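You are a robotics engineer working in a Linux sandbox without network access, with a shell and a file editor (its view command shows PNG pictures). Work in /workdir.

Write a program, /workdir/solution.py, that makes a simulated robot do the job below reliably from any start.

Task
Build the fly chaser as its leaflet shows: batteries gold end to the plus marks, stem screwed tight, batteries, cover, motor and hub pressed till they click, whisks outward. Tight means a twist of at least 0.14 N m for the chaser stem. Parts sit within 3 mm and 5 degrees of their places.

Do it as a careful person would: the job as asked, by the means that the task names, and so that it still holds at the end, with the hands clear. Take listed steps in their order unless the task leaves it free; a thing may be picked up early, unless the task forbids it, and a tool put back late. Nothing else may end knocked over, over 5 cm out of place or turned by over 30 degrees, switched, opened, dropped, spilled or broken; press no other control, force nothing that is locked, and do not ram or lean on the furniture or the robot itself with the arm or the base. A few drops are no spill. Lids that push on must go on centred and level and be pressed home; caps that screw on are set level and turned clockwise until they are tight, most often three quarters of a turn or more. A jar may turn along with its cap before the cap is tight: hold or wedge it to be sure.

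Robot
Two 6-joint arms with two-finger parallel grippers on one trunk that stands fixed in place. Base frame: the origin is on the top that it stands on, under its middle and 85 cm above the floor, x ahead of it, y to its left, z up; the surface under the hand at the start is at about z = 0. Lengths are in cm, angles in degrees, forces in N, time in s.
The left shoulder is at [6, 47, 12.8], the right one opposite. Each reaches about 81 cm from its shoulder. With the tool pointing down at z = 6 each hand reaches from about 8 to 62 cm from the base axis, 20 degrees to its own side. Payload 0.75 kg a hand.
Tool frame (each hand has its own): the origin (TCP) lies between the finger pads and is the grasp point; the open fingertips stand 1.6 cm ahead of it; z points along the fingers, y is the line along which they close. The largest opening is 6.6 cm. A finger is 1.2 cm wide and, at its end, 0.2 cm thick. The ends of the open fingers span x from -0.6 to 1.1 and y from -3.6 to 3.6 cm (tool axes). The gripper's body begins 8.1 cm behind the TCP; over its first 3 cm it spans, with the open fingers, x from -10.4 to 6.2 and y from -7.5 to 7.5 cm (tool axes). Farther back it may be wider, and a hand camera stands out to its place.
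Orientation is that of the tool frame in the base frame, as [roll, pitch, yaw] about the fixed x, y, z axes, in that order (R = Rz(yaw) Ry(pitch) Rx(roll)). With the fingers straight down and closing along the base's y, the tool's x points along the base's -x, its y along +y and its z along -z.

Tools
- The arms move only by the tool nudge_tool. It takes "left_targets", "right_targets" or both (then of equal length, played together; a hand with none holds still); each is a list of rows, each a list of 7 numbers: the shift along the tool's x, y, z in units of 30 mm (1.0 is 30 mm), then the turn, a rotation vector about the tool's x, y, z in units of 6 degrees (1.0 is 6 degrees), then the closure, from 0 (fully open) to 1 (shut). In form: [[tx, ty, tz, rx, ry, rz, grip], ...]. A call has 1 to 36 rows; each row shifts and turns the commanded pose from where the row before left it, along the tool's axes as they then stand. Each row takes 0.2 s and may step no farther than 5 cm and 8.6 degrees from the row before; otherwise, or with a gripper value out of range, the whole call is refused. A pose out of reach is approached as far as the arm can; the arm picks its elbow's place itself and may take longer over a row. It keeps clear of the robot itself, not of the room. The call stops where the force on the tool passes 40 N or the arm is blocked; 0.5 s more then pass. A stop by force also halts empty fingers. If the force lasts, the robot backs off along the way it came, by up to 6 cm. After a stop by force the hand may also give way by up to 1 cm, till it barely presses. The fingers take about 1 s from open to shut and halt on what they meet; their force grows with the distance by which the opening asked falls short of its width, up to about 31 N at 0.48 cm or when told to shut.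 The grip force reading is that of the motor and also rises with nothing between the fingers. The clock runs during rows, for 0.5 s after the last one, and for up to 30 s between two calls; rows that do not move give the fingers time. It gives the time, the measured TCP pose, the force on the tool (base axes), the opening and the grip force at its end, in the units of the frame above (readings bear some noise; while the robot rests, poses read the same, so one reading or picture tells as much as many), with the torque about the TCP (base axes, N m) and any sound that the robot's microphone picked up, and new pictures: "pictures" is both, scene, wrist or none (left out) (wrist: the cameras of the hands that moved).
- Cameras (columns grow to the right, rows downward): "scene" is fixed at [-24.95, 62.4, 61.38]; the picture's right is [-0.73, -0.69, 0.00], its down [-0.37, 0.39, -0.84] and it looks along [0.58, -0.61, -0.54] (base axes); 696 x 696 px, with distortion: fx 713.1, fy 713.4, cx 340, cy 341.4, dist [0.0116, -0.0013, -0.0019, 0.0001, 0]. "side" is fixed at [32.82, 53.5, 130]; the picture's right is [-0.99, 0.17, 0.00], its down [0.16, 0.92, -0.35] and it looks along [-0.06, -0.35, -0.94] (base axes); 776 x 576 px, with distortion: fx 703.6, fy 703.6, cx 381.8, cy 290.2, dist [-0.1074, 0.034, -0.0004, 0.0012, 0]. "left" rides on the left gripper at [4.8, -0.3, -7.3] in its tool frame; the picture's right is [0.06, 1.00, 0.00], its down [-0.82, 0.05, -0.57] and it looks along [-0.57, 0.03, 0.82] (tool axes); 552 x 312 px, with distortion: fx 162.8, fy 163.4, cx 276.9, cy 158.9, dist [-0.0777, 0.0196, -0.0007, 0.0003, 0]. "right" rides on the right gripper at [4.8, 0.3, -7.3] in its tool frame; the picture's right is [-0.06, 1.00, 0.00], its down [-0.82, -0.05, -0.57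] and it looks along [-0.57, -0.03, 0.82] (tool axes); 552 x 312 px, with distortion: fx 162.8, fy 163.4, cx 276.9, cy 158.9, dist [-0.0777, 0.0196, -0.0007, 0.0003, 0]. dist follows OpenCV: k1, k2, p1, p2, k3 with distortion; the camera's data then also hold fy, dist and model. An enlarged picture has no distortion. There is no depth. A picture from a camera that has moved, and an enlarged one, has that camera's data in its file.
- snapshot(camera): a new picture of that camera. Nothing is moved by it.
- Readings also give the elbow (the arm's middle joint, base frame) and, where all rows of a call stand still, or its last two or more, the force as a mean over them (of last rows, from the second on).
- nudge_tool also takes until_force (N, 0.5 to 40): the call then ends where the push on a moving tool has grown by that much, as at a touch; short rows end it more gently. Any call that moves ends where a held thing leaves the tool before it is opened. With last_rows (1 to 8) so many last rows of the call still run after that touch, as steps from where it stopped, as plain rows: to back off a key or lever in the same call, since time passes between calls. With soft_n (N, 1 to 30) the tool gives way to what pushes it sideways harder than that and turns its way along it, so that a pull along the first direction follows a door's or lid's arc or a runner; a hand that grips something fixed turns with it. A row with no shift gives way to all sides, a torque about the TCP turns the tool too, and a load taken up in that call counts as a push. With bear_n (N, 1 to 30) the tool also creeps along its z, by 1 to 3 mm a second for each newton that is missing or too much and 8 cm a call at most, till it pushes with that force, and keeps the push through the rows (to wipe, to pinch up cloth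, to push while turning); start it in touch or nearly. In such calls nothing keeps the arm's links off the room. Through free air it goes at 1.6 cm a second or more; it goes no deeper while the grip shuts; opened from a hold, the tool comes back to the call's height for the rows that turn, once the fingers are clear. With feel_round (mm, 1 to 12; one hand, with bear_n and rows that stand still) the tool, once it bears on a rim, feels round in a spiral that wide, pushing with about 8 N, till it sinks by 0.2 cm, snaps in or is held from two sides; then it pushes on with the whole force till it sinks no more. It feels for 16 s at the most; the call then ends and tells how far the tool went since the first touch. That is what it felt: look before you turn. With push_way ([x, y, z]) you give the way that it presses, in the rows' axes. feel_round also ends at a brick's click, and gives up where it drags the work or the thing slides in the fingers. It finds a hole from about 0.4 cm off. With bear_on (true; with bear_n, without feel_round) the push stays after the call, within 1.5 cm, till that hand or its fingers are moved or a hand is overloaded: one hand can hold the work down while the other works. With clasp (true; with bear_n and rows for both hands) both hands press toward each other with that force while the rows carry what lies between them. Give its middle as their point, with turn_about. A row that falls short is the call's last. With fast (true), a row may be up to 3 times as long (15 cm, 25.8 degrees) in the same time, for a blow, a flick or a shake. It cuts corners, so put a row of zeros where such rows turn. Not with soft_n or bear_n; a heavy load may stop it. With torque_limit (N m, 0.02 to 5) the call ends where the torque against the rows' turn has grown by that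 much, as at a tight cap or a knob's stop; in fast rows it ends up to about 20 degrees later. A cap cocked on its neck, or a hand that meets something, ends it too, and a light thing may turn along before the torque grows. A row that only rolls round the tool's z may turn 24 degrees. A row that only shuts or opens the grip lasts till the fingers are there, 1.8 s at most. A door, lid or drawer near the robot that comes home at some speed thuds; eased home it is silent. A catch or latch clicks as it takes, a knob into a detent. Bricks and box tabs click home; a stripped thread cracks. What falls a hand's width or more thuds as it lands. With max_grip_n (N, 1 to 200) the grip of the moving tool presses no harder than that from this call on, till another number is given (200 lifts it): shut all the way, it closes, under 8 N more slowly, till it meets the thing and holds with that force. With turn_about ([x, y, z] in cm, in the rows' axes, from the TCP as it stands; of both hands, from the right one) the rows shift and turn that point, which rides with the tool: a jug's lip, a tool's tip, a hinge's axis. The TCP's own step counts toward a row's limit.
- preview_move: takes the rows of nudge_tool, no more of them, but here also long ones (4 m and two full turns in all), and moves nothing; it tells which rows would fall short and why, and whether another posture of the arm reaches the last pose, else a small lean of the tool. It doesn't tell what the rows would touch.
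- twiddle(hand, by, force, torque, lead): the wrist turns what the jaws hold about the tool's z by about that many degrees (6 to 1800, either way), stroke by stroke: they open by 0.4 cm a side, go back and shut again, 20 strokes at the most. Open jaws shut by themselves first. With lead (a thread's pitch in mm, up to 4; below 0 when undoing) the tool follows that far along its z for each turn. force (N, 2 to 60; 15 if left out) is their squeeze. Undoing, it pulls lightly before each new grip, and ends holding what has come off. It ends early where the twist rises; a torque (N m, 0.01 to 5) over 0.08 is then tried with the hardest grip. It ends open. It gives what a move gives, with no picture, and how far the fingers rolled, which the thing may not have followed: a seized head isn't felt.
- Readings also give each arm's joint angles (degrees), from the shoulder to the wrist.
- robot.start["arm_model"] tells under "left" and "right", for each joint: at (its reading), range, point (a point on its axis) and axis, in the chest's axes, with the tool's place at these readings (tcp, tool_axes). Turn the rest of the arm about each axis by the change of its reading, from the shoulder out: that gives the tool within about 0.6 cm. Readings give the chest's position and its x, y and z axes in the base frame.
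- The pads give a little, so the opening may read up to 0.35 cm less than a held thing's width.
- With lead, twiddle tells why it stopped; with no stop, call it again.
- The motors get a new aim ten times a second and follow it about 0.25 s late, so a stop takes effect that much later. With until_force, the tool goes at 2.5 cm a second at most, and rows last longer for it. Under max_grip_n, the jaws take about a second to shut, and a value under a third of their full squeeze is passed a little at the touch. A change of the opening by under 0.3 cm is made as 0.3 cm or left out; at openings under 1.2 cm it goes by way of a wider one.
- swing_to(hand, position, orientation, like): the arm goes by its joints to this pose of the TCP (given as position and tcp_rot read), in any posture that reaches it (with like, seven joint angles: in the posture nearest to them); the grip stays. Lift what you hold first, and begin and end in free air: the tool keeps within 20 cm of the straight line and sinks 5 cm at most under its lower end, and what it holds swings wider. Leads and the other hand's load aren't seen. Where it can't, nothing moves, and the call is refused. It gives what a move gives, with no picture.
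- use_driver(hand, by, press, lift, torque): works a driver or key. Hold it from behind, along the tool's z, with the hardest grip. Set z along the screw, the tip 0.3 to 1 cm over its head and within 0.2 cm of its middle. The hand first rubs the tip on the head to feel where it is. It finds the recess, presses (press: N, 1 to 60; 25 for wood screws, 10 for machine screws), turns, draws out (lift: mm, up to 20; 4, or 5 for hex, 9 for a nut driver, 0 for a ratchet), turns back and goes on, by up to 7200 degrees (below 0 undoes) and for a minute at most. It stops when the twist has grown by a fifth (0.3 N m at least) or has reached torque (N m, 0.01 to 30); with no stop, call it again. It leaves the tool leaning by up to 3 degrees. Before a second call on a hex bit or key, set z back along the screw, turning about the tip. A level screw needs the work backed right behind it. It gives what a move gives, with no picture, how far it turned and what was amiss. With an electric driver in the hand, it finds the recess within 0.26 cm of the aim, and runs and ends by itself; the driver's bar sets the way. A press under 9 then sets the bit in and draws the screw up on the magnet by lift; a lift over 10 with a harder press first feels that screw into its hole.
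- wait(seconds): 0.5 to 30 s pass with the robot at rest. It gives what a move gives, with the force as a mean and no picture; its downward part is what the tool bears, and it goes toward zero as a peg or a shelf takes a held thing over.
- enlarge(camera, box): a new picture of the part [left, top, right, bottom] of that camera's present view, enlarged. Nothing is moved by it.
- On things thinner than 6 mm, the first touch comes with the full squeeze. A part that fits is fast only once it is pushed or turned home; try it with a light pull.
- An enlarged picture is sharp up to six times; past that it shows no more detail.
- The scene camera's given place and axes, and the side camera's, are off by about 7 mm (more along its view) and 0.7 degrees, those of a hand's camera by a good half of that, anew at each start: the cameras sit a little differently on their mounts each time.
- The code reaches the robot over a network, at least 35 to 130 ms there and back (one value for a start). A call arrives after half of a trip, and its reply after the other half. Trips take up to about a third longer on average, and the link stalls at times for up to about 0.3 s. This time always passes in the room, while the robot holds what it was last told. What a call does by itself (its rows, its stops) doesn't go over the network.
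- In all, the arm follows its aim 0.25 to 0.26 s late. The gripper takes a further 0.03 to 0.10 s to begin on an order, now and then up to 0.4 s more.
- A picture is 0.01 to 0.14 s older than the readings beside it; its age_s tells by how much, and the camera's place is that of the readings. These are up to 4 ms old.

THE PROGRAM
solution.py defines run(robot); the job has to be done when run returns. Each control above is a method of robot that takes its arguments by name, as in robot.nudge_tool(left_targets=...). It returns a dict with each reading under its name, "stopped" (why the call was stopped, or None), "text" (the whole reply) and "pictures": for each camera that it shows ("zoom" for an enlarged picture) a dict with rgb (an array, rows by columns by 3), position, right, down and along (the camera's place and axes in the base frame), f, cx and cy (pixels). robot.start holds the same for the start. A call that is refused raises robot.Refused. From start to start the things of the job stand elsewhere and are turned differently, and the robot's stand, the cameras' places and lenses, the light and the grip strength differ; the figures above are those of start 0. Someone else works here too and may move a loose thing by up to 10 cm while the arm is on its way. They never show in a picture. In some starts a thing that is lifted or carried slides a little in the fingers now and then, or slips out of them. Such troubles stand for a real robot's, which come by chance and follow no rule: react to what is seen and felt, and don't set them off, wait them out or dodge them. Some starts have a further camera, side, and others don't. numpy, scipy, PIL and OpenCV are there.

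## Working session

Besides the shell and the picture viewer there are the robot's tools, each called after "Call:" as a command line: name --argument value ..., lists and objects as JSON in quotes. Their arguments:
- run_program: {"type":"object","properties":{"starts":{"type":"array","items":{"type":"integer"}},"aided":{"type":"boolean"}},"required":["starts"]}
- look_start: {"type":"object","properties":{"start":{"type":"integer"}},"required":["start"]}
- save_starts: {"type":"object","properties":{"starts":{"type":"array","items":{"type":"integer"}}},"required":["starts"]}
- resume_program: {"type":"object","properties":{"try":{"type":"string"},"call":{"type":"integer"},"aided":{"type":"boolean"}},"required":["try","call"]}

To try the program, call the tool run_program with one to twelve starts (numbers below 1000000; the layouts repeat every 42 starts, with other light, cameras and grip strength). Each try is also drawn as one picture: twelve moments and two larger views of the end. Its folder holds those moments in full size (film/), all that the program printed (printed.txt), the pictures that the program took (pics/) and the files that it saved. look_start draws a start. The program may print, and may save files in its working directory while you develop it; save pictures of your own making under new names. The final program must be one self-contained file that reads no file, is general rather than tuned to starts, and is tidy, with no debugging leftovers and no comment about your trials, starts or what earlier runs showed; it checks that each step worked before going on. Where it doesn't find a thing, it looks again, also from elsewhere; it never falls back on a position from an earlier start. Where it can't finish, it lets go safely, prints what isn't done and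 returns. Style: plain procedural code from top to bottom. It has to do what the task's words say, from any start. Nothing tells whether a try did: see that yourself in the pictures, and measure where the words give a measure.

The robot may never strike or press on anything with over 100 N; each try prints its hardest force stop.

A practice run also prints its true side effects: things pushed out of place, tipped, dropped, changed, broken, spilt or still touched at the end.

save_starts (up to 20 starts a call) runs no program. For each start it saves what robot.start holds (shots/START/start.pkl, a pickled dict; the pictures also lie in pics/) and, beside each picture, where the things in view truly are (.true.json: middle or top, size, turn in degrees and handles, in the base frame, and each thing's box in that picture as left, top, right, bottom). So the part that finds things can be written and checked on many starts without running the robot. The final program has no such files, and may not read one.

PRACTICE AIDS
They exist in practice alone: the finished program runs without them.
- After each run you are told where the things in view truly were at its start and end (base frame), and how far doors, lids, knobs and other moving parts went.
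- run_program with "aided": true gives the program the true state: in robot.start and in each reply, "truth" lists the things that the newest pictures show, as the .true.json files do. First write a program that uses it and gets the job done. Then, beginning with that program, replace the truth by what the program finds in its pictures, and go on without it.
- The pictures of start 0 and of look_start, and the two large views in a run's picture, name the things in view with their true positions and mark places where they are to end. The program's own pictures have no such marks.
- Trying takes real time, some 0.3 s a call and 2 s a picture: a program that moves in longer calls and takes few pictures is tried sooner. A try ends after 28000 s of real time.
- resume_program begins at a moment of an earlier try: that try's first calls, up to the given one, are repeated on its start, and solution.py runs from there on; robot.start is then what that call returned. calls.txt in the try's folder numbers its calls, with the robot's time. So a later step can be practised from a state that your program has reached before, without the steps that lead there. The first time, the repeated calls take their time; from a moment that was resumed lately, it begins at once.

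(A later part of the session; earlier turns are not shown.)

```bash
cd /workdir; cat src/i_grasp.py src/j_hold.py
```

```text
# ---------------------------------------------------------------------------
# Choosing grasps
# ---------------------------------------------------------------------------

def grasps(points, toward, closing, width, beyond, tilts=(0,), cost=0.0, seats=False, aside=0.2):
    """A family of grasps about points of a part: the fingers come toward them, leaning by the tilts about the line
    that they close along, and their tips reach beyond them, or less far at a cost."""
    poses, costs = [], []
    for (k, point), tilt, less, side in product(enumerate(points), tilts, (0, 0.3, 0.6), BOTH):
        z, slant = rot(tilt * closing) @ toward, np.radians(abs(tilt))
        R = frames(np.cross(side * closing, z), z)
        depth = (beyond - less - 0.6 * np.sin(slant)) / np.cos(slant)
        if depth > 0.1 and beyond - less > 0.35:
            poses.append(pose(R, point) @ shift(-aside, 0, min(depth, beyond + 0.2) - 1.58))
            costs.append(cost + 1.5 * k + 4 * less + abs(tilt) / 10)
    return dict(poses=np.array(poses), costs=np.array(costs), width=width, seats=seats)


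def clear_of_hand(name, family):
    """The grasps of a family that keep the part away from the gripper's body and its camera."""
    keep = clearance(carried(family['poses'], HAND_BALLS), [make_body(name, np.eye(4))]).min(1) > 2.6
    return dict(family, poses=family['poses'][keep], costs=family['costs'][keep])


SOME_TILTS, ALL_TILTS = (0, 12, -12, 24, -24), (0, 12, -12, 24, -24, 36, -36, 48, -48)
GRASPS = {name: [clear_of_hand(name, family) for family in families] for name, families in dict(
    battery=[grasps([(0, 0, 0)], -Z, Y, 1.44, 0.8, ALL_TILTS, seats=True),
             grasps([(1.7, 0, 0), (-1.7, 0, 0)], -Z, Y, 1.44, 0.8, ALL_TILTS, 3)] + [
        grasps([(1.8 * k, 0, 0)], -k * X, Y, 1.44, 0.7, SOME_TILTS, 5) for k in BOTH],
    cover=[grasps([(0, 0, 3.3)], -Z, Y, 1.32, 0.75, SOME_TILTS + (36, -36), seats=True)] + [
        grasps([(0, 3.27 * k, 0.8)], Z, Y, 0.2, 0.8, ALL_TILTS, 5) for k in BOTH] + [
        grasps([(1.3 * k, 0, 3.3)], -k * X, Y, 1.32, 0.7, (0,), 5) for k in BOTH],
    stem=[grasps([(0, 0, 10)], -Z, Y, 2.18, 1.2, SOME_TILTS, seats=True),
          grasps([(0, 0, 8.5), (0, 0, 6), (0, 0, 4)], -X, Y, 2.18, 1.0, ALL_TILTS, 1, seats=True)],
    motor=[grasps([(0, 0, 2.6)], -Z, Y, 3.4, 1.2, SOME_TILTS, seats=True),
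           grasps([(0, 0, 2.3), (0, 0, 1.2)], -X, Y, 3.4, 1.0, ALL_TILTS, 1, seats=True)],
    hub=[grasps([(0, 0, 0.85)], -Z, Y, 1.79, 0.65, SOME_TILTS + (36, -36), seats=True),
         grasps([(2.1, 0, 0.8)], Z, Y, 1.44, 0.6, SOME_TILTS, 3)] + [
        grasps([(2.1, 0, 0.8)], k * Y, Z, 1.59, 0.6, SOME_TILTS, 3) for k in BOTH] + [
        grasps([(2.1, 0, 0.8)], -X, closing, 1.5, 0.6, SOME_TILTS, 4) for closing in (Y, Z)],
    whisk=[grasps([(0, 0, 0.85)], -Z, Y, 1.4, 0.65, SOME_TILTS + (36, -36), seats=True)] + [
        grasps([(3.5, 0, 1), (5, 0, 1), (7, 0, 1)], k * Y, Z, 0.18, 0.7, SOME_TILTS, 3) for k in BOTH] + [
        grasps([(3, 0, 1), (4.5, 0, 1)], k * Z, Y, 1.6, 0.7, SOME_TILTS, 5) for k in BOTH] + [
        grasps([(0, 0, -0.65)], Z, closing, 0.8, 0.5, SOME_TILTS, 3) for closing in (X, Y)]).items()}
ROUND = np.arange(0, 360, 12)
ALIKE = dict(battery=hinge(0, ROUND), cover=hinge(2, [0, 180]), stem=hinge(2, ROUND),
             motor=hinge(2, ROUND), hub=hinge(2, [0, 180]), whisk=hinge(2, [0]))
SPARE = (1.8, 0.8)
BACK_OFF = 5.0


def comfort(postures):
    """A cost for postures near the joints' stops or with the wrist straight or much twisted."""
    cost = np.maximum(18 - joint_room(postures), 0) / 4 + np.maximum(35 - abs(postures[..., 4]), 0) / 8
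    cost += np.maximum(abs(postures[..., 3]) - 50, 0) / 25 + np.maximum(postures[..., 2] - 125, 0) / 5
    return np.where((joint_room(postures) > 2.5) & (abs(postures[..., 4]) > 12), cost, np.inf)


def work_costs(hand, poses, away, width, bodies, near=0.05):
    """The cost of bringing the tool to each of these poses from the way given, with the fingers so far open."""
    postures = joints_for(hand, poses)
    cost, balls = comfort(postures), hand_balls(width)
    for far, finger_room, arm_room in ((0, near, 0.6), (BACK_OFF / 2, near, 0.6), (BACK_OFF, 0.5, 0.9)):
        ok = np.flatnonzero(np.isfinite(cost))
        back = poses[ok]
        back[:, :3, 3] += far * np.broadcast_to(away, (len(poses), 3))[ok]
        joints = joints_for(hand, back, postures[ok])
        cost[ok] += np.where(abs(joints - postures[ok]).max(1) < 35, comfort(joints) / 3, np.inf)
        joints, ok = joints[np.isfinite(cost[ok])], ok[np.isfinite(cost[ok])]
        if len(ok):
            room = clearance(arm_balls(hand, joints, balls), bodies)
            fingers, arm = room[:, :FINGERS].min(1), room[:, FINGERS:].min(1)
            tight = 6 * np.maximum(0.25 - fingers, 0) + np.maximum(2.5 - arm, 0)
            cost[ok] += np.where((fingers > finger_room) & (arm > arm_room), tight, np.inf)
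    return cost


def picks(hand, body, family):
    """The ways of taking a lying part with the grasps of a family."""
    holds = (ALIKE[body['name']][:, None] @ family['poses']).reshape(-1, 4, 4)
    poses = body['T'] @ holds
    steep = np.flatnonzero((poses[:, 2, 2] < -0.35) & (abs(poses[:, 2, 1]) < 0.45))
    costs, widths = np.full(len(poses), np.inf), np.zeros(len(poses))
    for extra, spare in enumerate(SPARE):
        width, tried = min(family['width'] + spare, FULL_OPENING), steep[np.isinf(costs[steep])]
        costs[tried] = work_costs(hand, poses[tried], -poses[tried, :3, 2], width, things_but(body))
        costs[tried] += 3 * extra + 10 * abs(poses[tried, 2, 1]) + state['random'].uniform(0, state['doubt'], len(tried))
        widths[tried] = width
    count = len(family['costs'])
    best = costs.reshape(-1, count).argmin(0) * count + np.arange(count)
    return [dict(hand=hand, cost=costs[k] + cost, grasp=holds[k], open=widths[k], width=family['width'], seats=family['seats'])
            for k, cost in zip(best, family['costs']) if np.isfinite(costs[k])]


def seat_costs(hand, body, goals, grasps, width):
    """For each grasp, the least cost of setting a part at one of the goals, and that goal."""
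    goals = (np.array(goals)[:, None] @ ALIKE[body['name']]).reshape(-1, 4, 4)
    poses = goals[:, None] @ grasps
    flat = poses.reshape(-1, 4, 4)
    costs = np.full(len(flat), np.inf)
    level = np.flatnonzero((abs(flat[:, 2, 1]) < 0.25) & (flat[:, 2, 2] < 0.1))
    costs[level] = 20 * abs(flat[level, 2, 1]) + 4 * (1 + flat[level, 2, 2]) + state['random'].uniform(0, state['doubt'], len(level))
    for away in (Z + 0 * flat[:, :3, 2], -flat[:, :3, 2]):
        costs[level] += work_costs(hand, flat[level], away[level], width + 0.5, things_but(body), -0.12) / 2
        level = level[np.isfinite(costs[level])]
    costs[level] += abs(joints_for(hand, flat[level])[:, 5]) / 120
    costs = costs.reshape(poses.shape[:2])
    return costs.min(0), goals[costs.argmin(0)]


def offers(hand, body, goals):
    """The grasps that a hand may take a part over with: those that set it at a goal or, without goals, all."""
    found = []
    for family in GRASPS[body['name']]:
        if family['seats'] or goals is None:
            costs = family['costs'] + (seat_costs(hand, body, goals, family['poses'], family['width'])[0] if goals else 0)
            found += [dict(hand=hand, cost=cost, grasp=alike @ grasp, open=min(family['width'] + SPARE[0], FULL_OPENING),
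                           width=family['width'], seats=family['seats'])
                      for grasp, cost in zip(family['poses'], costs) if np.isfinite(cost) for alike in ALIKE[body['name']]]
    return found


def meetings(hold, body, takes):
    """Yields the ways for the other hand to take a part from this hold, the best first; each tells the giver's posture."""
    giver, taker, random = hold['hand'], OTHER[hold['hand']], state['random']
    takes = [take for take in takes if take['grasp'][:3, 2] @ hold['grasp'][:3, 2] < 0.5]
    takes = sorted(takes, key=lambda take: take['cost'] + random.uniform(0, 4))[:250]
    giving = [dict(balls=carried(hold['grasp'] @ shift(-back * Z), hand_balls(hold['width'] + spare))) for back, spare in ((0, 0), (1.5, 1))]
    room = np.array([clearance(carried(take['grasp'], hand_balls(take['open'])), giving).min() for take in takes])
    takes = [dict(take, cost=take['cost'] + 12 * max(0.6 - r, 0)) for take, r in zip(takes, room) if r > 0.15]
    if not takes:
        return
    places = np.zeros((4000, 4, 4)) + np.eye(4)
    places[:, :3, :3] = Rotation.random(len(places), random_state=random).as_matrix()
    places[:, :3, 3] = random.uniform((18, -22, 12), (38, 22, 30), (len(places), 3))
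    postures = joints_for(giver, places @ hold['grasp'])
    costs = comfort(postures) + abs(places[:, 1, 3]) / 20 + (places[:, 2, 3] - 12) / 8
    keep = np.flatnonzero(costs < 6)[:400]
    skin = carried(inv(hold['grasp']), body['shape']['skin'])
    keep = keep[room_at(giver, postures[keep], things_but(body), np.vstack([hand_balls(hold['width']), skin])) > 3.5]
    poses = places[keep, None] @ np.array([take['grasp'] for take in takes])
    costs = costs[keep, None] + comfort(joints_for(taker, poses)) + [take['cost'] for take in takes] + 2 * poses[..., 2, 2]
    for k in np.argsort(costs, axis=None)[:80]:
        i, j = divmod(k, len(takes))
        T, own, joints = poses[i, j][None], (places[keep[i]] @ hold['grasp'])[None], postures[keep[i]]
        bodies = things_but(body) + [dict(balls=arm_balls(giver, joints, hand_balls(hold['width'])))]
        cost = costs[i, j] + work_costs(taker, T, -T[:, :3, 2], takes[j]['open'], bodies)[0]
        if np.isfinite(cost):
            bodies[-1] = dict(balls=arm_balls(taker, joints_for(taker, T[0]), hand_balls(takes[j]['width'])))
            if np.isfinite(work_costs(giver, own, -own[:, :3, 2], hold['width'] + 1, bodies)[0]):
                yield dict(takes[j], cost=cost, posture=joints)


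def way_on(hold, body, goals, passes):
    """The cost of setting a held part in place after so many handovers, and the first of them."""
    if passes == 0:
        return seat_costs(hold['hand'], body, goals, hold['grasp'][None], hold['width'])[0][0] if hold['seats'] else np.inf, None
    takes = offers(OTHER[hold['hand']], body, goals if passes == 1 else None)
    for meeting in islice(meetings(hold, body, takes), 0, 40, 5):
        cost = 0 if passes == 1 else way_on(meeting, body, goals, 1)[0]
        if np.isfinite(cost):
            return meeting['cost'] + cost + 12, meeting
    return np.inf, None


def choose_pick(body, goals):
    """The best way to take a lying part so that it can be set at one of the goals."""
    kinds = [sorted(picks(hand, body, family), key=lambda hold: hold['cost']) for hand in HANDS for family in GRASPS[body['name']]]
    holds = [hold for _, hold in sorted(((hold['cost'] + rank, hold) for kind in kinds for rank, hold in enumerate(kind)), key=lambda e: e[0])]
    finishers, best = [hand for hand in HANDS if offers(hand, body, goals)], dict(cost=np.inf)
    for passes in range(3):
        fitting = [hold for hold in holds if (OTHER[hold['hand']] if passes == 1 else hold['hand']) in finishers]
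        good = 0
        for hold in fitting[:40 if passes else None]:
            if hold['cost'] + 12 * passes < best['cost'] and (good < 3 or not passes):
                cost = hold['cost'] + way_on(hold, body, goals, passes)[0]
                good, best = good + np.isfinite(cost), min(best, dict(hold, cost=cost), key=lambda plan: plan['cost'])
    if np.isinf(best['cost']):
        raise Trouble(f"no grasp brings the {body['name']} to its place")
    return best


# ---------------------------------------------------------------------------
# Taking and holding parts
# ---------------------------------------------------------------------------

def holder():
    return next((hand for hand in HANDS if state[hand]['held'] is not None), None)


def nearest_hand(point):
    return min(HANDS, key=lambda hand: norm(SHOULDER[hand] - point))


def two_views(hand, body, steepness=(40, 85), most_hidden=0.35):
    """Close-ups of a part from two sides, and not along it if it is long."""
    spans, views = np.ptp(body['shape']['points'], axis=0), []
    length = body['T'][:3, spans.argmax()] if spans.max() > 2.5 * np.median(spans) else None
    grip(hand, FULL_OPENING)
    for _ in range(2):
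        views.append(look_at(hand, skin_of(body), solid_things(body), views, np.add((12, 18), 0.6 * spans.max()),
                             steepness, 2.2, length, most_hidden))
    return views


def best_fit(views, body, poses, doubt, reach):
    """Fits a body from where it is thought to be and from other poses, and keeps the best.  Returns how well that matches."""
    trials = [dict(body, T=T) for T in [body['T'], *poses]]
    for trial, step in product(trials, (reach, 7)):
        trial['match'] = refine(views, trial, step, doubt, body)
    body.update(max(trials, key=lambda trial: trial['proof'] + 0.05 * abs(trial['proof']) * (trial is trials[0])))
    return body['match']


def inspect(body):
    """Looks at a lying part closely and finds its pose afresh."""
    hand = nearest_hand(middle_of(body))
    park(OTHER[hand])
    views = two_views(hand, body)
    found = find_near(views, body['name'], middle_of(body), 2.0, PARTS[body['name']]['rests'], body)
    if best_fit(views, body, [found['T']] if found else [], (0.5, 5), 14) < 0.45:
        body['lost'] = True
        raise Trouble(f"the {body['name']} is not where it was seen")
    note(versus(body, layout()))  # debug


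def measure_held(hand, views=(), leeway=0.1):
    """Finds how a part sits in the fingers; it may have slid between them or pivoted about their tips."""
    body, T = state[hand]['held'], tool(hand)
    if not views:
        skin = skin_of(body)
        near = norm(skin - T[:3, 3]) < 6
        views = [close_up(hand, points, 1.5) for points in ([skin] if near.all() else [skin[near], skin])]
    before, pinch = body['T'], T @ shift(0.2, 0, 1.2)
    poses = [pinch @ turn(pivot * Y) @ inv(pinch) @ body['T'] for pivot in range(-40, 41, 5)]
    found = search(views, body['shape'], poses, disc_of(2.0, 0.2, (T[:3, 0], T[:3, 2])), 0.15 + leeway / 2)
    found = [guess for _, guess in sorted(found, key=lambda guess: -guess[0])[:3]]
    match = best_fit(views, body, found, (np.add((0.2, 0, 0.2), leeway), (2, 5, 2), T[:3, :3]), 20)
    note('held', match, gap(inv(T) @ before, inv(T) @ body['T']))  # debug
    if match < 0.4:
        body['T'] = before
        raise Trouble(f"the {body['name']} does not show in the fingers")
    body['in_hand'] = inv(tool(hand)) @ body['T']


def approach(hand, T, away):
    """Travels to where the tool can glide to a pose against a way, as near to it as there is room for."""
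    goal = joints_for(hand, T)
    postures = joints_for(hand, np.array([shift(far * away) @ T for far in BACK_OFF + np.arange(0, 9, 2)]), goal)
    postures = postures[np.cumprod((joint_room(postures) > 1) & (abs(postures - goal).max(1) < 60)) > 0]
    if not len(postures):
        raise Trouble('the place is out of reach')
    room = room_at(hand, postures, obstacles(hand))
    travel(hand, postures[np.argmax(np.minimum(room, 2.2) - 0.03 * np.arange(len(room)))])


def withdraw(hand, away, least=BACK_OFF):
    """Glides along a way till the arm has room about it."""
    poses = np.array([shift(far * away) @ tool(hand) for far in least + np.arange(-3, 9, 1.5)])
    postures = joints_for(hand, poses, posture(hand))
    keep = np.cumprod((joint_room(postures) > 1) & (abs(postures - posture(hand)).max(1) < 60)) > 0
    if keep.any():
        room = np.minimum(room_at(hand, postures[keep], obstacles(hand)), 2.2)
        glide(hand, poses[np.argmax(room - 0.03 * abs(np.arange(len(room)) - 2))], 1.0)


def reach_for(body, plan):
    """Brings a hand to a grasp, having checked on the way in that the part is where it was seen."""
    hand = plan['hand']
    grip(hand, plan['open'])
    T = body['T'] @ plan['grasp']
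    approach(hand, T, -T[:3, 2])
    glide(hand, T @ shift(-3.2 * Z))
    skin, check = skin_of(body), dict(body)
    view = close_up(hand, skin[norm(skin - T[:3, 3]) < 7], 1.2)
    for reach in (24, 8):
        match = refine([view], check, reach, (0.2, 1.5), body)
    note('hover', match, gap(body['T'], check['T']))  # debug
    if match < 0.38 or norm(gap(T, check['T'] @ plan['grasp'])[:3]) > 0.8:
        raise Trouble(f"the {body['name']} is not where it was seen")
    T = check['T'] @ plan['grasp']
    settle(hand, T @ shift(-1.8 * Z))
    creep(hand, T, 1.5 * Z, T[:3, 2], 0.12, tries=4)
    note('at', gap(T, tool(hand)))  # debug
    return check['T']


def take(body, plan):
    hand, seen = plan['hand'], reach_for(body, plan)
    in_hand = inv(tool(hand)) @ seen
    grip(hand, 0)
    note('shut', opening(hand), state['reading'][hand + '_grip_force'])  # debug
    if not -0.33 < opening(hand) - plan['width'] < 0.3:
        grip(hand, plan['open'])
        raise Trouble(f"the fingers missed the {body['name']}")
    state[OTHER[hand]]['held'], state[hand]['held'] = None, body
    body.update(T=tool(hand) @ in_hand, in_hand=in_hand, width=plan['width'], seats=plan['seats'])


def let_go(hand, spare=0.9):
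    """Opens the fingers a little and draws them back."""
    state[hand]['held'] = None
    grip(hand, opening(hand) + spare)
    withdraw(hand, -tool(hand)[:3, 2])


def pick_up(body, goals):
    inspect(body)
    plan = choose_pick(body, goals)
    note('plan', plan['hand'], plan['cost'], plan['grasp'][:3, 3], plan['grasp'][:3, 2], plan['open'] - plan['width'])  # debug
    park(OTHER[plan['hand']])
    take(body, plan)
    withdraw(plan['hand'], Z)


def hand_over(giver, meeting):
    """The other hand looks at the held part and takes it, and the giver draws back."""
    taker, body = OTHER[giver], state[giver]['held']
    note('meet', meeting['cost'], meeting['grasp'][:3, 3], meeting['grasp'][:3, 2])  # debug
    park(taker)
    travel(giver, meeting['posture'])
    before = body['in_hand']
    measure_held(giver)
    measure_held(giver, two_views(taker, body, (-20, 85), 0.6), 0.4)
    change = gap(before @ meeting['grasp'], body['in_hand'] @ meeting['grasp'])
    T, bodies = (body['T'] @ meeting['grasp'])[None], things_but(body) + [arm_body(giver)]
    if norm(change[:3]) > 0.6 and np.isinf(work_costs(taker, T, -T[:, :3, 2], meeting['open'], bodies)[0]):
        raise Trouble(f"the {body['name']} has slid in the fingers")
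    take(body, meeting)
    let_go(giver, 1.3)
    park(giver)


def pass_on(goals):
    """Passes the held part from hand to hand till it is held so that it can be set at one of the goals."""
    for _ in range(4):
        hand = holder()
        body = state[hand]['held']
        measure_held(hand)
        hold = dict(hand=hand, grasp=inv(body['in_hand']), width=body['width'], seats=body['seats'])
        ways = (way_on(hold, body, goals, passes) for passes in range(3))
        cost, meeting = next((way for way in ways if np.isfinite(way[0])), (np.inf, None))
        if np.isinf(cost):
            break
        if meeting is None:
            return hand
        hand_over(hand, meeting)
    raise Trouble('the part cannot be set in place as it is held')
```

```bash
cd /workdir; cat src/j_seat.py src/k_job.py dev/lib.py solution.py
```

```text
# ---------------------------------------------------------------------------
# Setting parts in their places
# ---------------------------------------------------------------------------

# For each part: what it goes on, its seats there, how far over a seat it begins to enter, the point that enters first,
# the space to watch as it does so, and the top that the fingertips press on, with how far apart they are for that.
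JOINTS = dict(
    battery=dict(on='base', seats=[shift(HOLDER_X, k * CELL_Y, 3.28) for k in BOTH], entry=1.2, tip=(0, 0, 0),
                 space=box(3.5, 2, (-1, 3)), top=0.65, span=0.6),
    cover=dict(on='base', seats=[shift(HOLDER_X, 0, DECK_Z)], entry=2.01, tip=(0, 0, 0),
               space=box(4, 3.6, (0, 5.5)), top=3.86, span=0.4),
    stem=dict(on='base', seats=[shift(STUD_X, 0, 2.49)], entry=1.36, tip=(0, 0, 0), space=box(2, 2, (-1, 4.5))),
    motor=dict(on='stem', seats=[shift(0, 0, 12)], entry=1.4, tip=(0, 0, 0), space=box(1.8, 1.8, (-3.5, 7.5)), top=4.48, span=1.5),
    hub=dict(on='motor', seats=[shift(0, 0, 4.48)], entry=1.2, tip=(0, 0, 0), space=box(2.7, 1.7, (-3, 4)), top=1.59, span=1.0),
    whisk=dict(on='hub', seats=[turn(a * Z) @ shift(SOCKET_X, 0, 1.59) for a in (0, 180)], entry=1.21, tip=(0, 0, -1.2),
               space=box((-4.5, 3), 1.5, (-2.5, 4)), top=1.6, span=0.3))


def chaser():
    """The base and what is fixed on it."""
    return [body for body in state['things'] if body['name'] == 'base' or body.get('fixed')]


def move_chaser(body, T):
    """Puts a piece of the chaser at a pose, and the others with it."""
    change = T @ inv(body['T'])
    for piece in chaser():
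        piece['T'] = change @ piece['T']


def place_watcher(hand, points):
    """Puts the other hand's camera where it sees these points from the side; False if there is no such place."""
    own = dict(T=lens(hand, tool(hand))['T'])
    with suppress(Trouble):
        grip(OTHER[hand], FULL_OPENING)
        look_at(OTHER[hand], points, [], [own], (13, 24), (8, 45), across=np.cross(tool(hand)[:3, 1], Z), most_hidden=0.6)
        return True
    return False


def compare(hand, target, points, watched, reach, doubt):
    """Measures the held part and what it goes on in the same pictures."""
    part, T = state[hand]['held'], tool(hand)
    views, rigs = [close_up(hand, points, 0.6)], []
    if watched:
        view = close_up(OTHER[hand], points, 1.0)
        view['rig'] = dict(T=view['T'], info=spread(0.4, 0.25))
        views, rigs = views + [view], [view['rig']]
    held = dict(shape=part['shape'], T=part['T'], prior=part['T'], info=spread((0.15, 0.05, 0.15), (1, 2.5, 1), T[:3, :3]))
    fixed = dict(shape=target['shape'], T=target['T'], prior=target['T'], info=spread(*doubt))
    for step in (reach, 9):
        lines = fit(views, [held, fixed] + surroundings(part, target), step, rigs)
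    note('cmp', held['match'], fixed['match'], 'held', gap(inv(T) @ part['T'], inv(T) @ held['T']), 'on', gap(target['T'], fixed['T']))  # debug
    dump(views, lines)  # debug
    if min(held['match'], fixed['match']) < 0.4:
        raise Trouble(f"the {part['name']} and the {target['name']} do not show as they should")
    part.update(T=held['T'], in_hand=inv(tool(hand)) @ held['T'])
    move_chaser(target, fixed['T'])


def misfit(part, place):
    """How far a part's tip is beside and over its place, and by how many degrees the part is turned from it."""
    tip = JOINTS[part['name']]['tip']
    miss, axes = apply(inv(place) @ part['T'], tip) - tip, dict(battery=[0], stem=[2], motor=[2]).get(part['name'], [0, 2])
    turned = min(max(angle(part['T'][:3, k], (place @ alike)[:3, k]) for k in axes) for alike in ALIKE[part['name']])
    note('misfit', miss, turned)  # debug
    return norm(miss[:2]), miss[2], turned


def push(hand, T, point, way, most):
    """Presses along a way with growing force till something clicks, or the tool gets farther than pose T by sliding."""
    creep(hand, T, point, way, 1, 0.6, 2)
    for _ in range(0, most, 3):
        note('push', miss_of(hand, T, point), strain(hand)[:17])  # debug
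        if 'snap' in state['heard'] or miss_of(hand, T, point)[:3] @ way < -0.35 or lean(hand, 3 * way, point)['stopped']:
            break
    relax(hand)


def set_in(hand, target, seat):
    """Lowers the held part into its seat on the target, watching from two sides, and lets go of it."""
    part = state[hand]['held']
    joint = JOINTS[part['name']]
    entry, way = joint['entry'], -target['T'][:3, 2]
    cost, goals = seat_costs(hand, part, [target['T'] @ seat], inv(part['in_hand'])[None], part['width'])
    seat = inv(target['T']) @ goals[0]

    def over(height):
        return target['T'] @ shift(height * Z) @ seat @ inv(part['in_hand']), apply(part['in_hand'], joint['tip'])

    park(OTHER[hand])
    approach(hand, over(entry + 0.5)[0], Z)
    measure_held(hand)
    glide(hand, over(entry + 2.2)[0])
    points = apply(target['T'] @ seat, joint['space'])
    watched = place_watcher(hand, points)
    compare(hand, target, points, watched, 24, (0.4, 1.5))
    for _ in range(4):
        settle(hand, *over(entry + 1.1))
        compare(hand, target, points, watched, 14, (0.1, 0.5))
        state['heard'] = ''
        creep(hand, *over(entry + 0.3), way, 0.07, tries=6)
        creep(hand, *over(entry - 0.5), way, 1)
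        compare(hand, target, points, watched, 20, (0.1, 0.5))
        aside, above, turned = misfit(part, target['T'] @ seat)
        if aside < 0.2 and above < entry - 0.25 and turned < 6:
            break
        glide(hand, shift(-2 * way) @ tool(hand), 0.5)
        measure_held(hand)
    else:
        raise Trouble(f"the {part['name']} does not go in")
    firm = angle(tool(hand)[:3, 2], way) < 30 and part['name'] not in ('stem', 'whisk')
    push(hand, *over(0), way, 24 if firm else 3)
    part['clicked'] = 'snap' in state['heard']
    let_go(hand)


# ---------------------------------------------------------------------------
# The job
# ---------------------------------------------------------------------------

def take_stock():
    fixed = [make_body('table', np.eye(4)), make_body('trunk', np.eye(4))]
    unknown = [zone((0, 90), 90, (0, 15)), zone((44, 90), 90, (0, 24)), zone((50, 90), 90, (0, 28))]
    state['things'] = fixed + unknown
    for hand in HANDS:
        park(hand)
        find_mount(hand)
    views = calibrate(survey())
    state['things'] += furnish(views)
    for name in ('whisk', 'whisk', 'battery', 'battery', 'motor', 'hub', 'cover', 'stem'):
        state['things'] += islice(candidates(views, name), 1)
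    state['things'] = things_but(*unknown)
"""dev helpers: loads the src modules"""
import glob,pickle,json,time,sys,os
for _f in sorted(glob.glob('/workdir/src/*.py')): exec(compile(open(_f).read(),_f,'exec'))
np.set_printoptions(precision=2,suppress=True,linewidth=200)
_s=open('/workdir/dev/shapes_p.py').read()
exec(_s[_s.index('def mkview'):])
ALL=pickle.load(open('/workdir/dev/truth.pkl','rb'))
def undist(p):
    K=np.array([[p['f'],0,p['cx']],[0,p['fy'],p['cy']],[0,0,1]]);K2=K.copy();K2[1,1]=p['f']
    return {**p,'rgb':cv2.undistort(p['rgb'],K,np.array(p['dist']),None,K2)}
def start(s): return pickle.load(open(f'/workdir/shots/{s}/start.pkl','rb'))
def crop(v,P,r,n=480):
    px,d=project(v,P);k=n/2/(r*v['f']/d)
    M=np.array([[k,0,n/2-k*px[0]],[0,k,n/2-k*px[1]]])
    return dict(v,rgb=cv2.warpAffine(v['rgb'],M,(n,n),flags=cv2.INTER_CUBIC),f=v['f']*k,c=v['c']*k+M[:,2])
def rd_tool(h,r): return pose(Rotation.from_euler('xyz',r[h+'_tcp_rot'],degrees=True).as_matrix(),r[h+'_position'])
def rd_q(h,r): return np.delete(r[h+'_joint angles'],2)
def tr(things,name): return [t for t in things if t['name']==name]
def room_from_truth(th):
    B=[make_body('table',np.eye(4)),make_body('trunk',np.eye(4))]
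    for n,k in(('board','small parts board'),('leaflet','fly chaser leaflet'),('scale','market dial scale')):
        for t in tr(th,k):B.append(make_body(n,pose(rot((t['yaw']+90)*Z),[*t['centre'][:2],0])))
    B.append(make_body('printer',B[2]['T']@shift(26.1,41,0)))
    for t in tr(th,'chaser stem'):B.append(make_body('stem',shift(*t['centre'][:2],.8)))
    for t in tr(th,'fly chaser base'):B.append(make_body('base',pose(rot(t['yaw']*Z),[*t['centre'][:2],.8])))
    for t in tr(th,'battery cover'):B.append(make_body('cover',pose(rot(t['yaw']*Z),[*t['centre'][:2],.8])))
    return B
def plot(series,xl,yl,w=300,h=220,grid=(1,.5),line=False):
    im=np.full((h,w,3),255,np.uint8);f=lambda x,y:(int((x-xl[0])/(xl[1]-xl[0])*w),int(h-(y-yl[0])/(yl[1]-yl[0])*h))
    for x in np.arange(np.ceil(xl[0]/grid[0]),xl[1]/grid[0])*grid[0]:cv2.line(im,f(x,yl[0]),f(x,yl[1]),(120,)*3 if x==0 else(220,)*3)
    for y in np.arange(np.ceil(yl[0]/grid[1]),yl[1]/grid[1])*grid[1]:cv2.line(im,f(xl[0],y),f(xl[1],y),(120,)*3 if y==0 else(220,)*3)
    for (xs,ys),c in zip(series,[(255,0,0),(0,0,255),(0,160,0),(0,160,200),(200,0,200),(0,0,0)]*9):
        P=[f(x,y) for x,y in zip(xs,ys) if np.isfinite(x+y)]
        for p in P:cv2.circle(im,p,2,c,-1)
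        if line and P:cv2.polylines(im,[np.array(P)],False,c)
    return cv2.rectangle(im,(0,0),(w-1,h-1),(0,0,0))
def pack(v): return {**{k:v[k] for k in('hand','joints','f','c','T')},'rgb':v['rgb'].round().clip(0,255).astype(np.uint8),'opening':float(2*v['hiders'][0]['shape']['points'][:,1][v['hiders'][0]['shape']['points'][:,1]>=0].min())}
def unpack(v):
    v=dict(v,rgb=v['rgb'].astype(np.float32));v['hiders']=[dict(shape=make_shape(finger_solids(v['opening'],HIDDEN)),T=v['T']@inv(state[v['hand']]['mount']))];v['maps']={};v['open']=sight_map(v,[]);return v
def bgr(v): return v['rgb'][...,::-1].clip(0,255).astype(np.uint8)
def truth_of(s):
    A=ALL[s%42];return A
def offline(D):
    class R: pass
    r=R();r.start=dict(pictures=D['start']);begin(r)
    for h in HANDS: state[h]['mount']=state[h]['seat']=D['seat'][h]
TN=dict(base='fly chaser base',battery='chaser battery',cover='battery cover',stem='chaser stem',motor='motor head',hub='red rotor hub',whisk='pink fly whisk',board='small parts board',leaflet='fly chaser leaflet',scale='market dial scale')
def versus(b,th,off=(0,0,0)):
    c=middle_of(b)-off;t=min(tr(th,TN[b['name']]),key=lambda t:norm(c-t['centre']));R=b['T'][:3,:3]
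    yaw=heading(R[:,2] if b['name']=='motor' else R[:,0])
    return f"{b['name']:8s} m{b['match']:.2f} d{c-t['centre']} yaw {(yaw-t['yaw']+180)%360-180:.0f} tilt {angle(R[:,2],Z):.0f}/{t['tilt']}"
class Rec:
    """records the replies"""
    def __init__(s,robot,n0=0):
        s.r=robot;s.start=robot.start;s.Refused=robot.Refused;s.n=n0;s.f=open('rec.pkl','wb');pickle.dump(('start',{},robot.start),s.f);s.f.flush()
    def __getattr__(s,name):
        if name[0]=='_':raise AttributeError(name)
        def c(**k):
            s.n+=1
            try:r=getattr(s.r,name)(**k)
            except s.Refused as e:
                pickle.dump((name,k,str(e)),s.f);s.f.flush();raise
            pickle.dump((name,k,{**r,'pictures':{a:{**b,'rgb':cv2.imencode('.png',b['rgb'],[cv2.IMWRITE_PNG_COMPRESSION,1])[1]} for a,b in r['pictures'].items()}}),s.f);s.f.flush();return r
        return c
def records(d):
    f=open(d+'/rec.pkl','rb');L=[]
    while True:
        try:L.append(pickle.load(f))
        except EOFError:return L
class Diverged(BaseException):pass
class Replay:
    class Refused(Exception):pass
    def __init__(s,d,n=0):
        s.L=records(d);s.start=s.L[0][2];s.n=n
    def __getattr__(s,name):
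        if name[0]=='_':raise AttributeError(name)
        def c(**k):
            s.n+=1
            if s.n>=len(s.L) or s.L[s.n][0]!=name:raise Diverged(f'call {s.n}: {name} vs {s.L[s.n][0] if s.n<len(s.L) else None}')
            r=s.L[s.n][2]
            if isinstance(r,str):raise s.Refused(r)
            return {**r,'pictures':{a:{**b,'rgb':cv2.imdecode(b['rgb'],-1)} for a,b in r['pictures'].items()}}
        return c
def layout(d=None): return ALL[int((d or os.getcwd()).split('start')[-1])%42]
def save_state(label):
    n=state['robot'].n
    pickle.dump(dict({k:v for k,v in state.items() if k!='robot'},start=state['robot'].start),open(f'ck_{n:04d}_{label}.pkl','wb'))
def load_state(robot,path):
    S=pickle.load(open(path,'rb'));start=S.pop('start');state.clear();state.update(dict(heard=''),**S,robot=robot)
    robot.start=start
    for b in state['things']:
        if b['name'] in SHAPES:b['shape']=SHAPES[b['name']]
def resume(robot,path):
    n=int(os.path.basename(path).split('_')[1]);r=Rec(robot,n);now=robot.start;load_state(r,path if path[0]=='/' else '/workdir/runs/'+path)
    state['reading']=now if 'left_position' in now else state['reading']
def F(h): return state['reading'][h+'_force']
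def sound(r):
    return [l for l in r['text'].split('\n') if any(w in l.lower() for w in('sound','heard','click','thud','crack'))]
def strain(h):
    q=read_joints(h);c=state[h]['command'];r=state['reading']
    W=np.r_[np.array(r.get(h+'_mean force',r[h+'_force']))/100,np.radians(r[h+'_ft_torque'])]
    return f"F{np.round(W[:3]*100)} defl{None if c is None else q-c+sag(h,q)} tau{np.degrees(jacobian(h,q).T@W)}"
_nd=[0]
def dump(views,lines):
    ims=[]
    for v in views:
        im=bgr(v).copy()
        for vv,b,l in lines:
            if vv is v:
                w=pull(v,b,l,1.2)[1];px=project(v,apply(b['T'],l['local']))[0]
                for p,ww in zip(px,w):cv2.circle(im,tuple(np.rint(p*16).astype(int)),18,(0,255,0) if ww>.4 else (255,0,255),-1,cv2.LINE_AA,4)
        ims.append(im)
    _nd[0]+=1;mont(ims,len(ims),f"fit{getattr(state['robot'],'n',0):04d}_{_nd[0]:03d}.jpg",640)
def extra(r): return {k:v for k,v in r.items() if not k.startswith(('left','right','chest')) and k not in('text','t','truth','pictures','stops so far') and v}
def truth(name,r=None): return [(t['centre'],t['yaw'],t['tilt']) for t in (r or state['reading']).get('truth',[]) if t['name']==TN[name]]
def offline_state(path):
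    class R: Refused=KeyError;n=0
    load_state(R(),glob.glob('/workdir/runs/'+path)[0])
trace=[]
_log=[None]
def note(*a):
    if _log[0] is None:_log[0]=open('log.txt','w') if '/runs/' in os.getcwd() else sys.stdout
    print(getattr(state.get('robot'),'n',''),*[round(float(x),2) if isinstance(x,(float,np.floating)) else x for x in a],file=_log[0],flush=True)
def extra(r): return {k:(v[:90] if isinstance(v,str) else v) for k,v in r.items() if not k.startswith(('left','right','chest','stopped ')) and k not in('text','t','truth','pictures','stops so far') and v}
DRAW=[False]
exec(open('/workdir/dev/lib.py').read())
def run(robot):
    resume(robot,glob.glob('/workdir/runs/031_start18/ck*cover*')[0])
    for b in named('battery')+named('cover'):b['fixed']=True
    base=named('base')[0];b=named('stem')[0];seat=JOINTS['stem']['seats'][0];G=[base['T']@seat]
    pick_up(b,G);h=pass_on(G);save_state('held')
    set_in(h,base,seat);save_state('set');note(truth('stem'))
```

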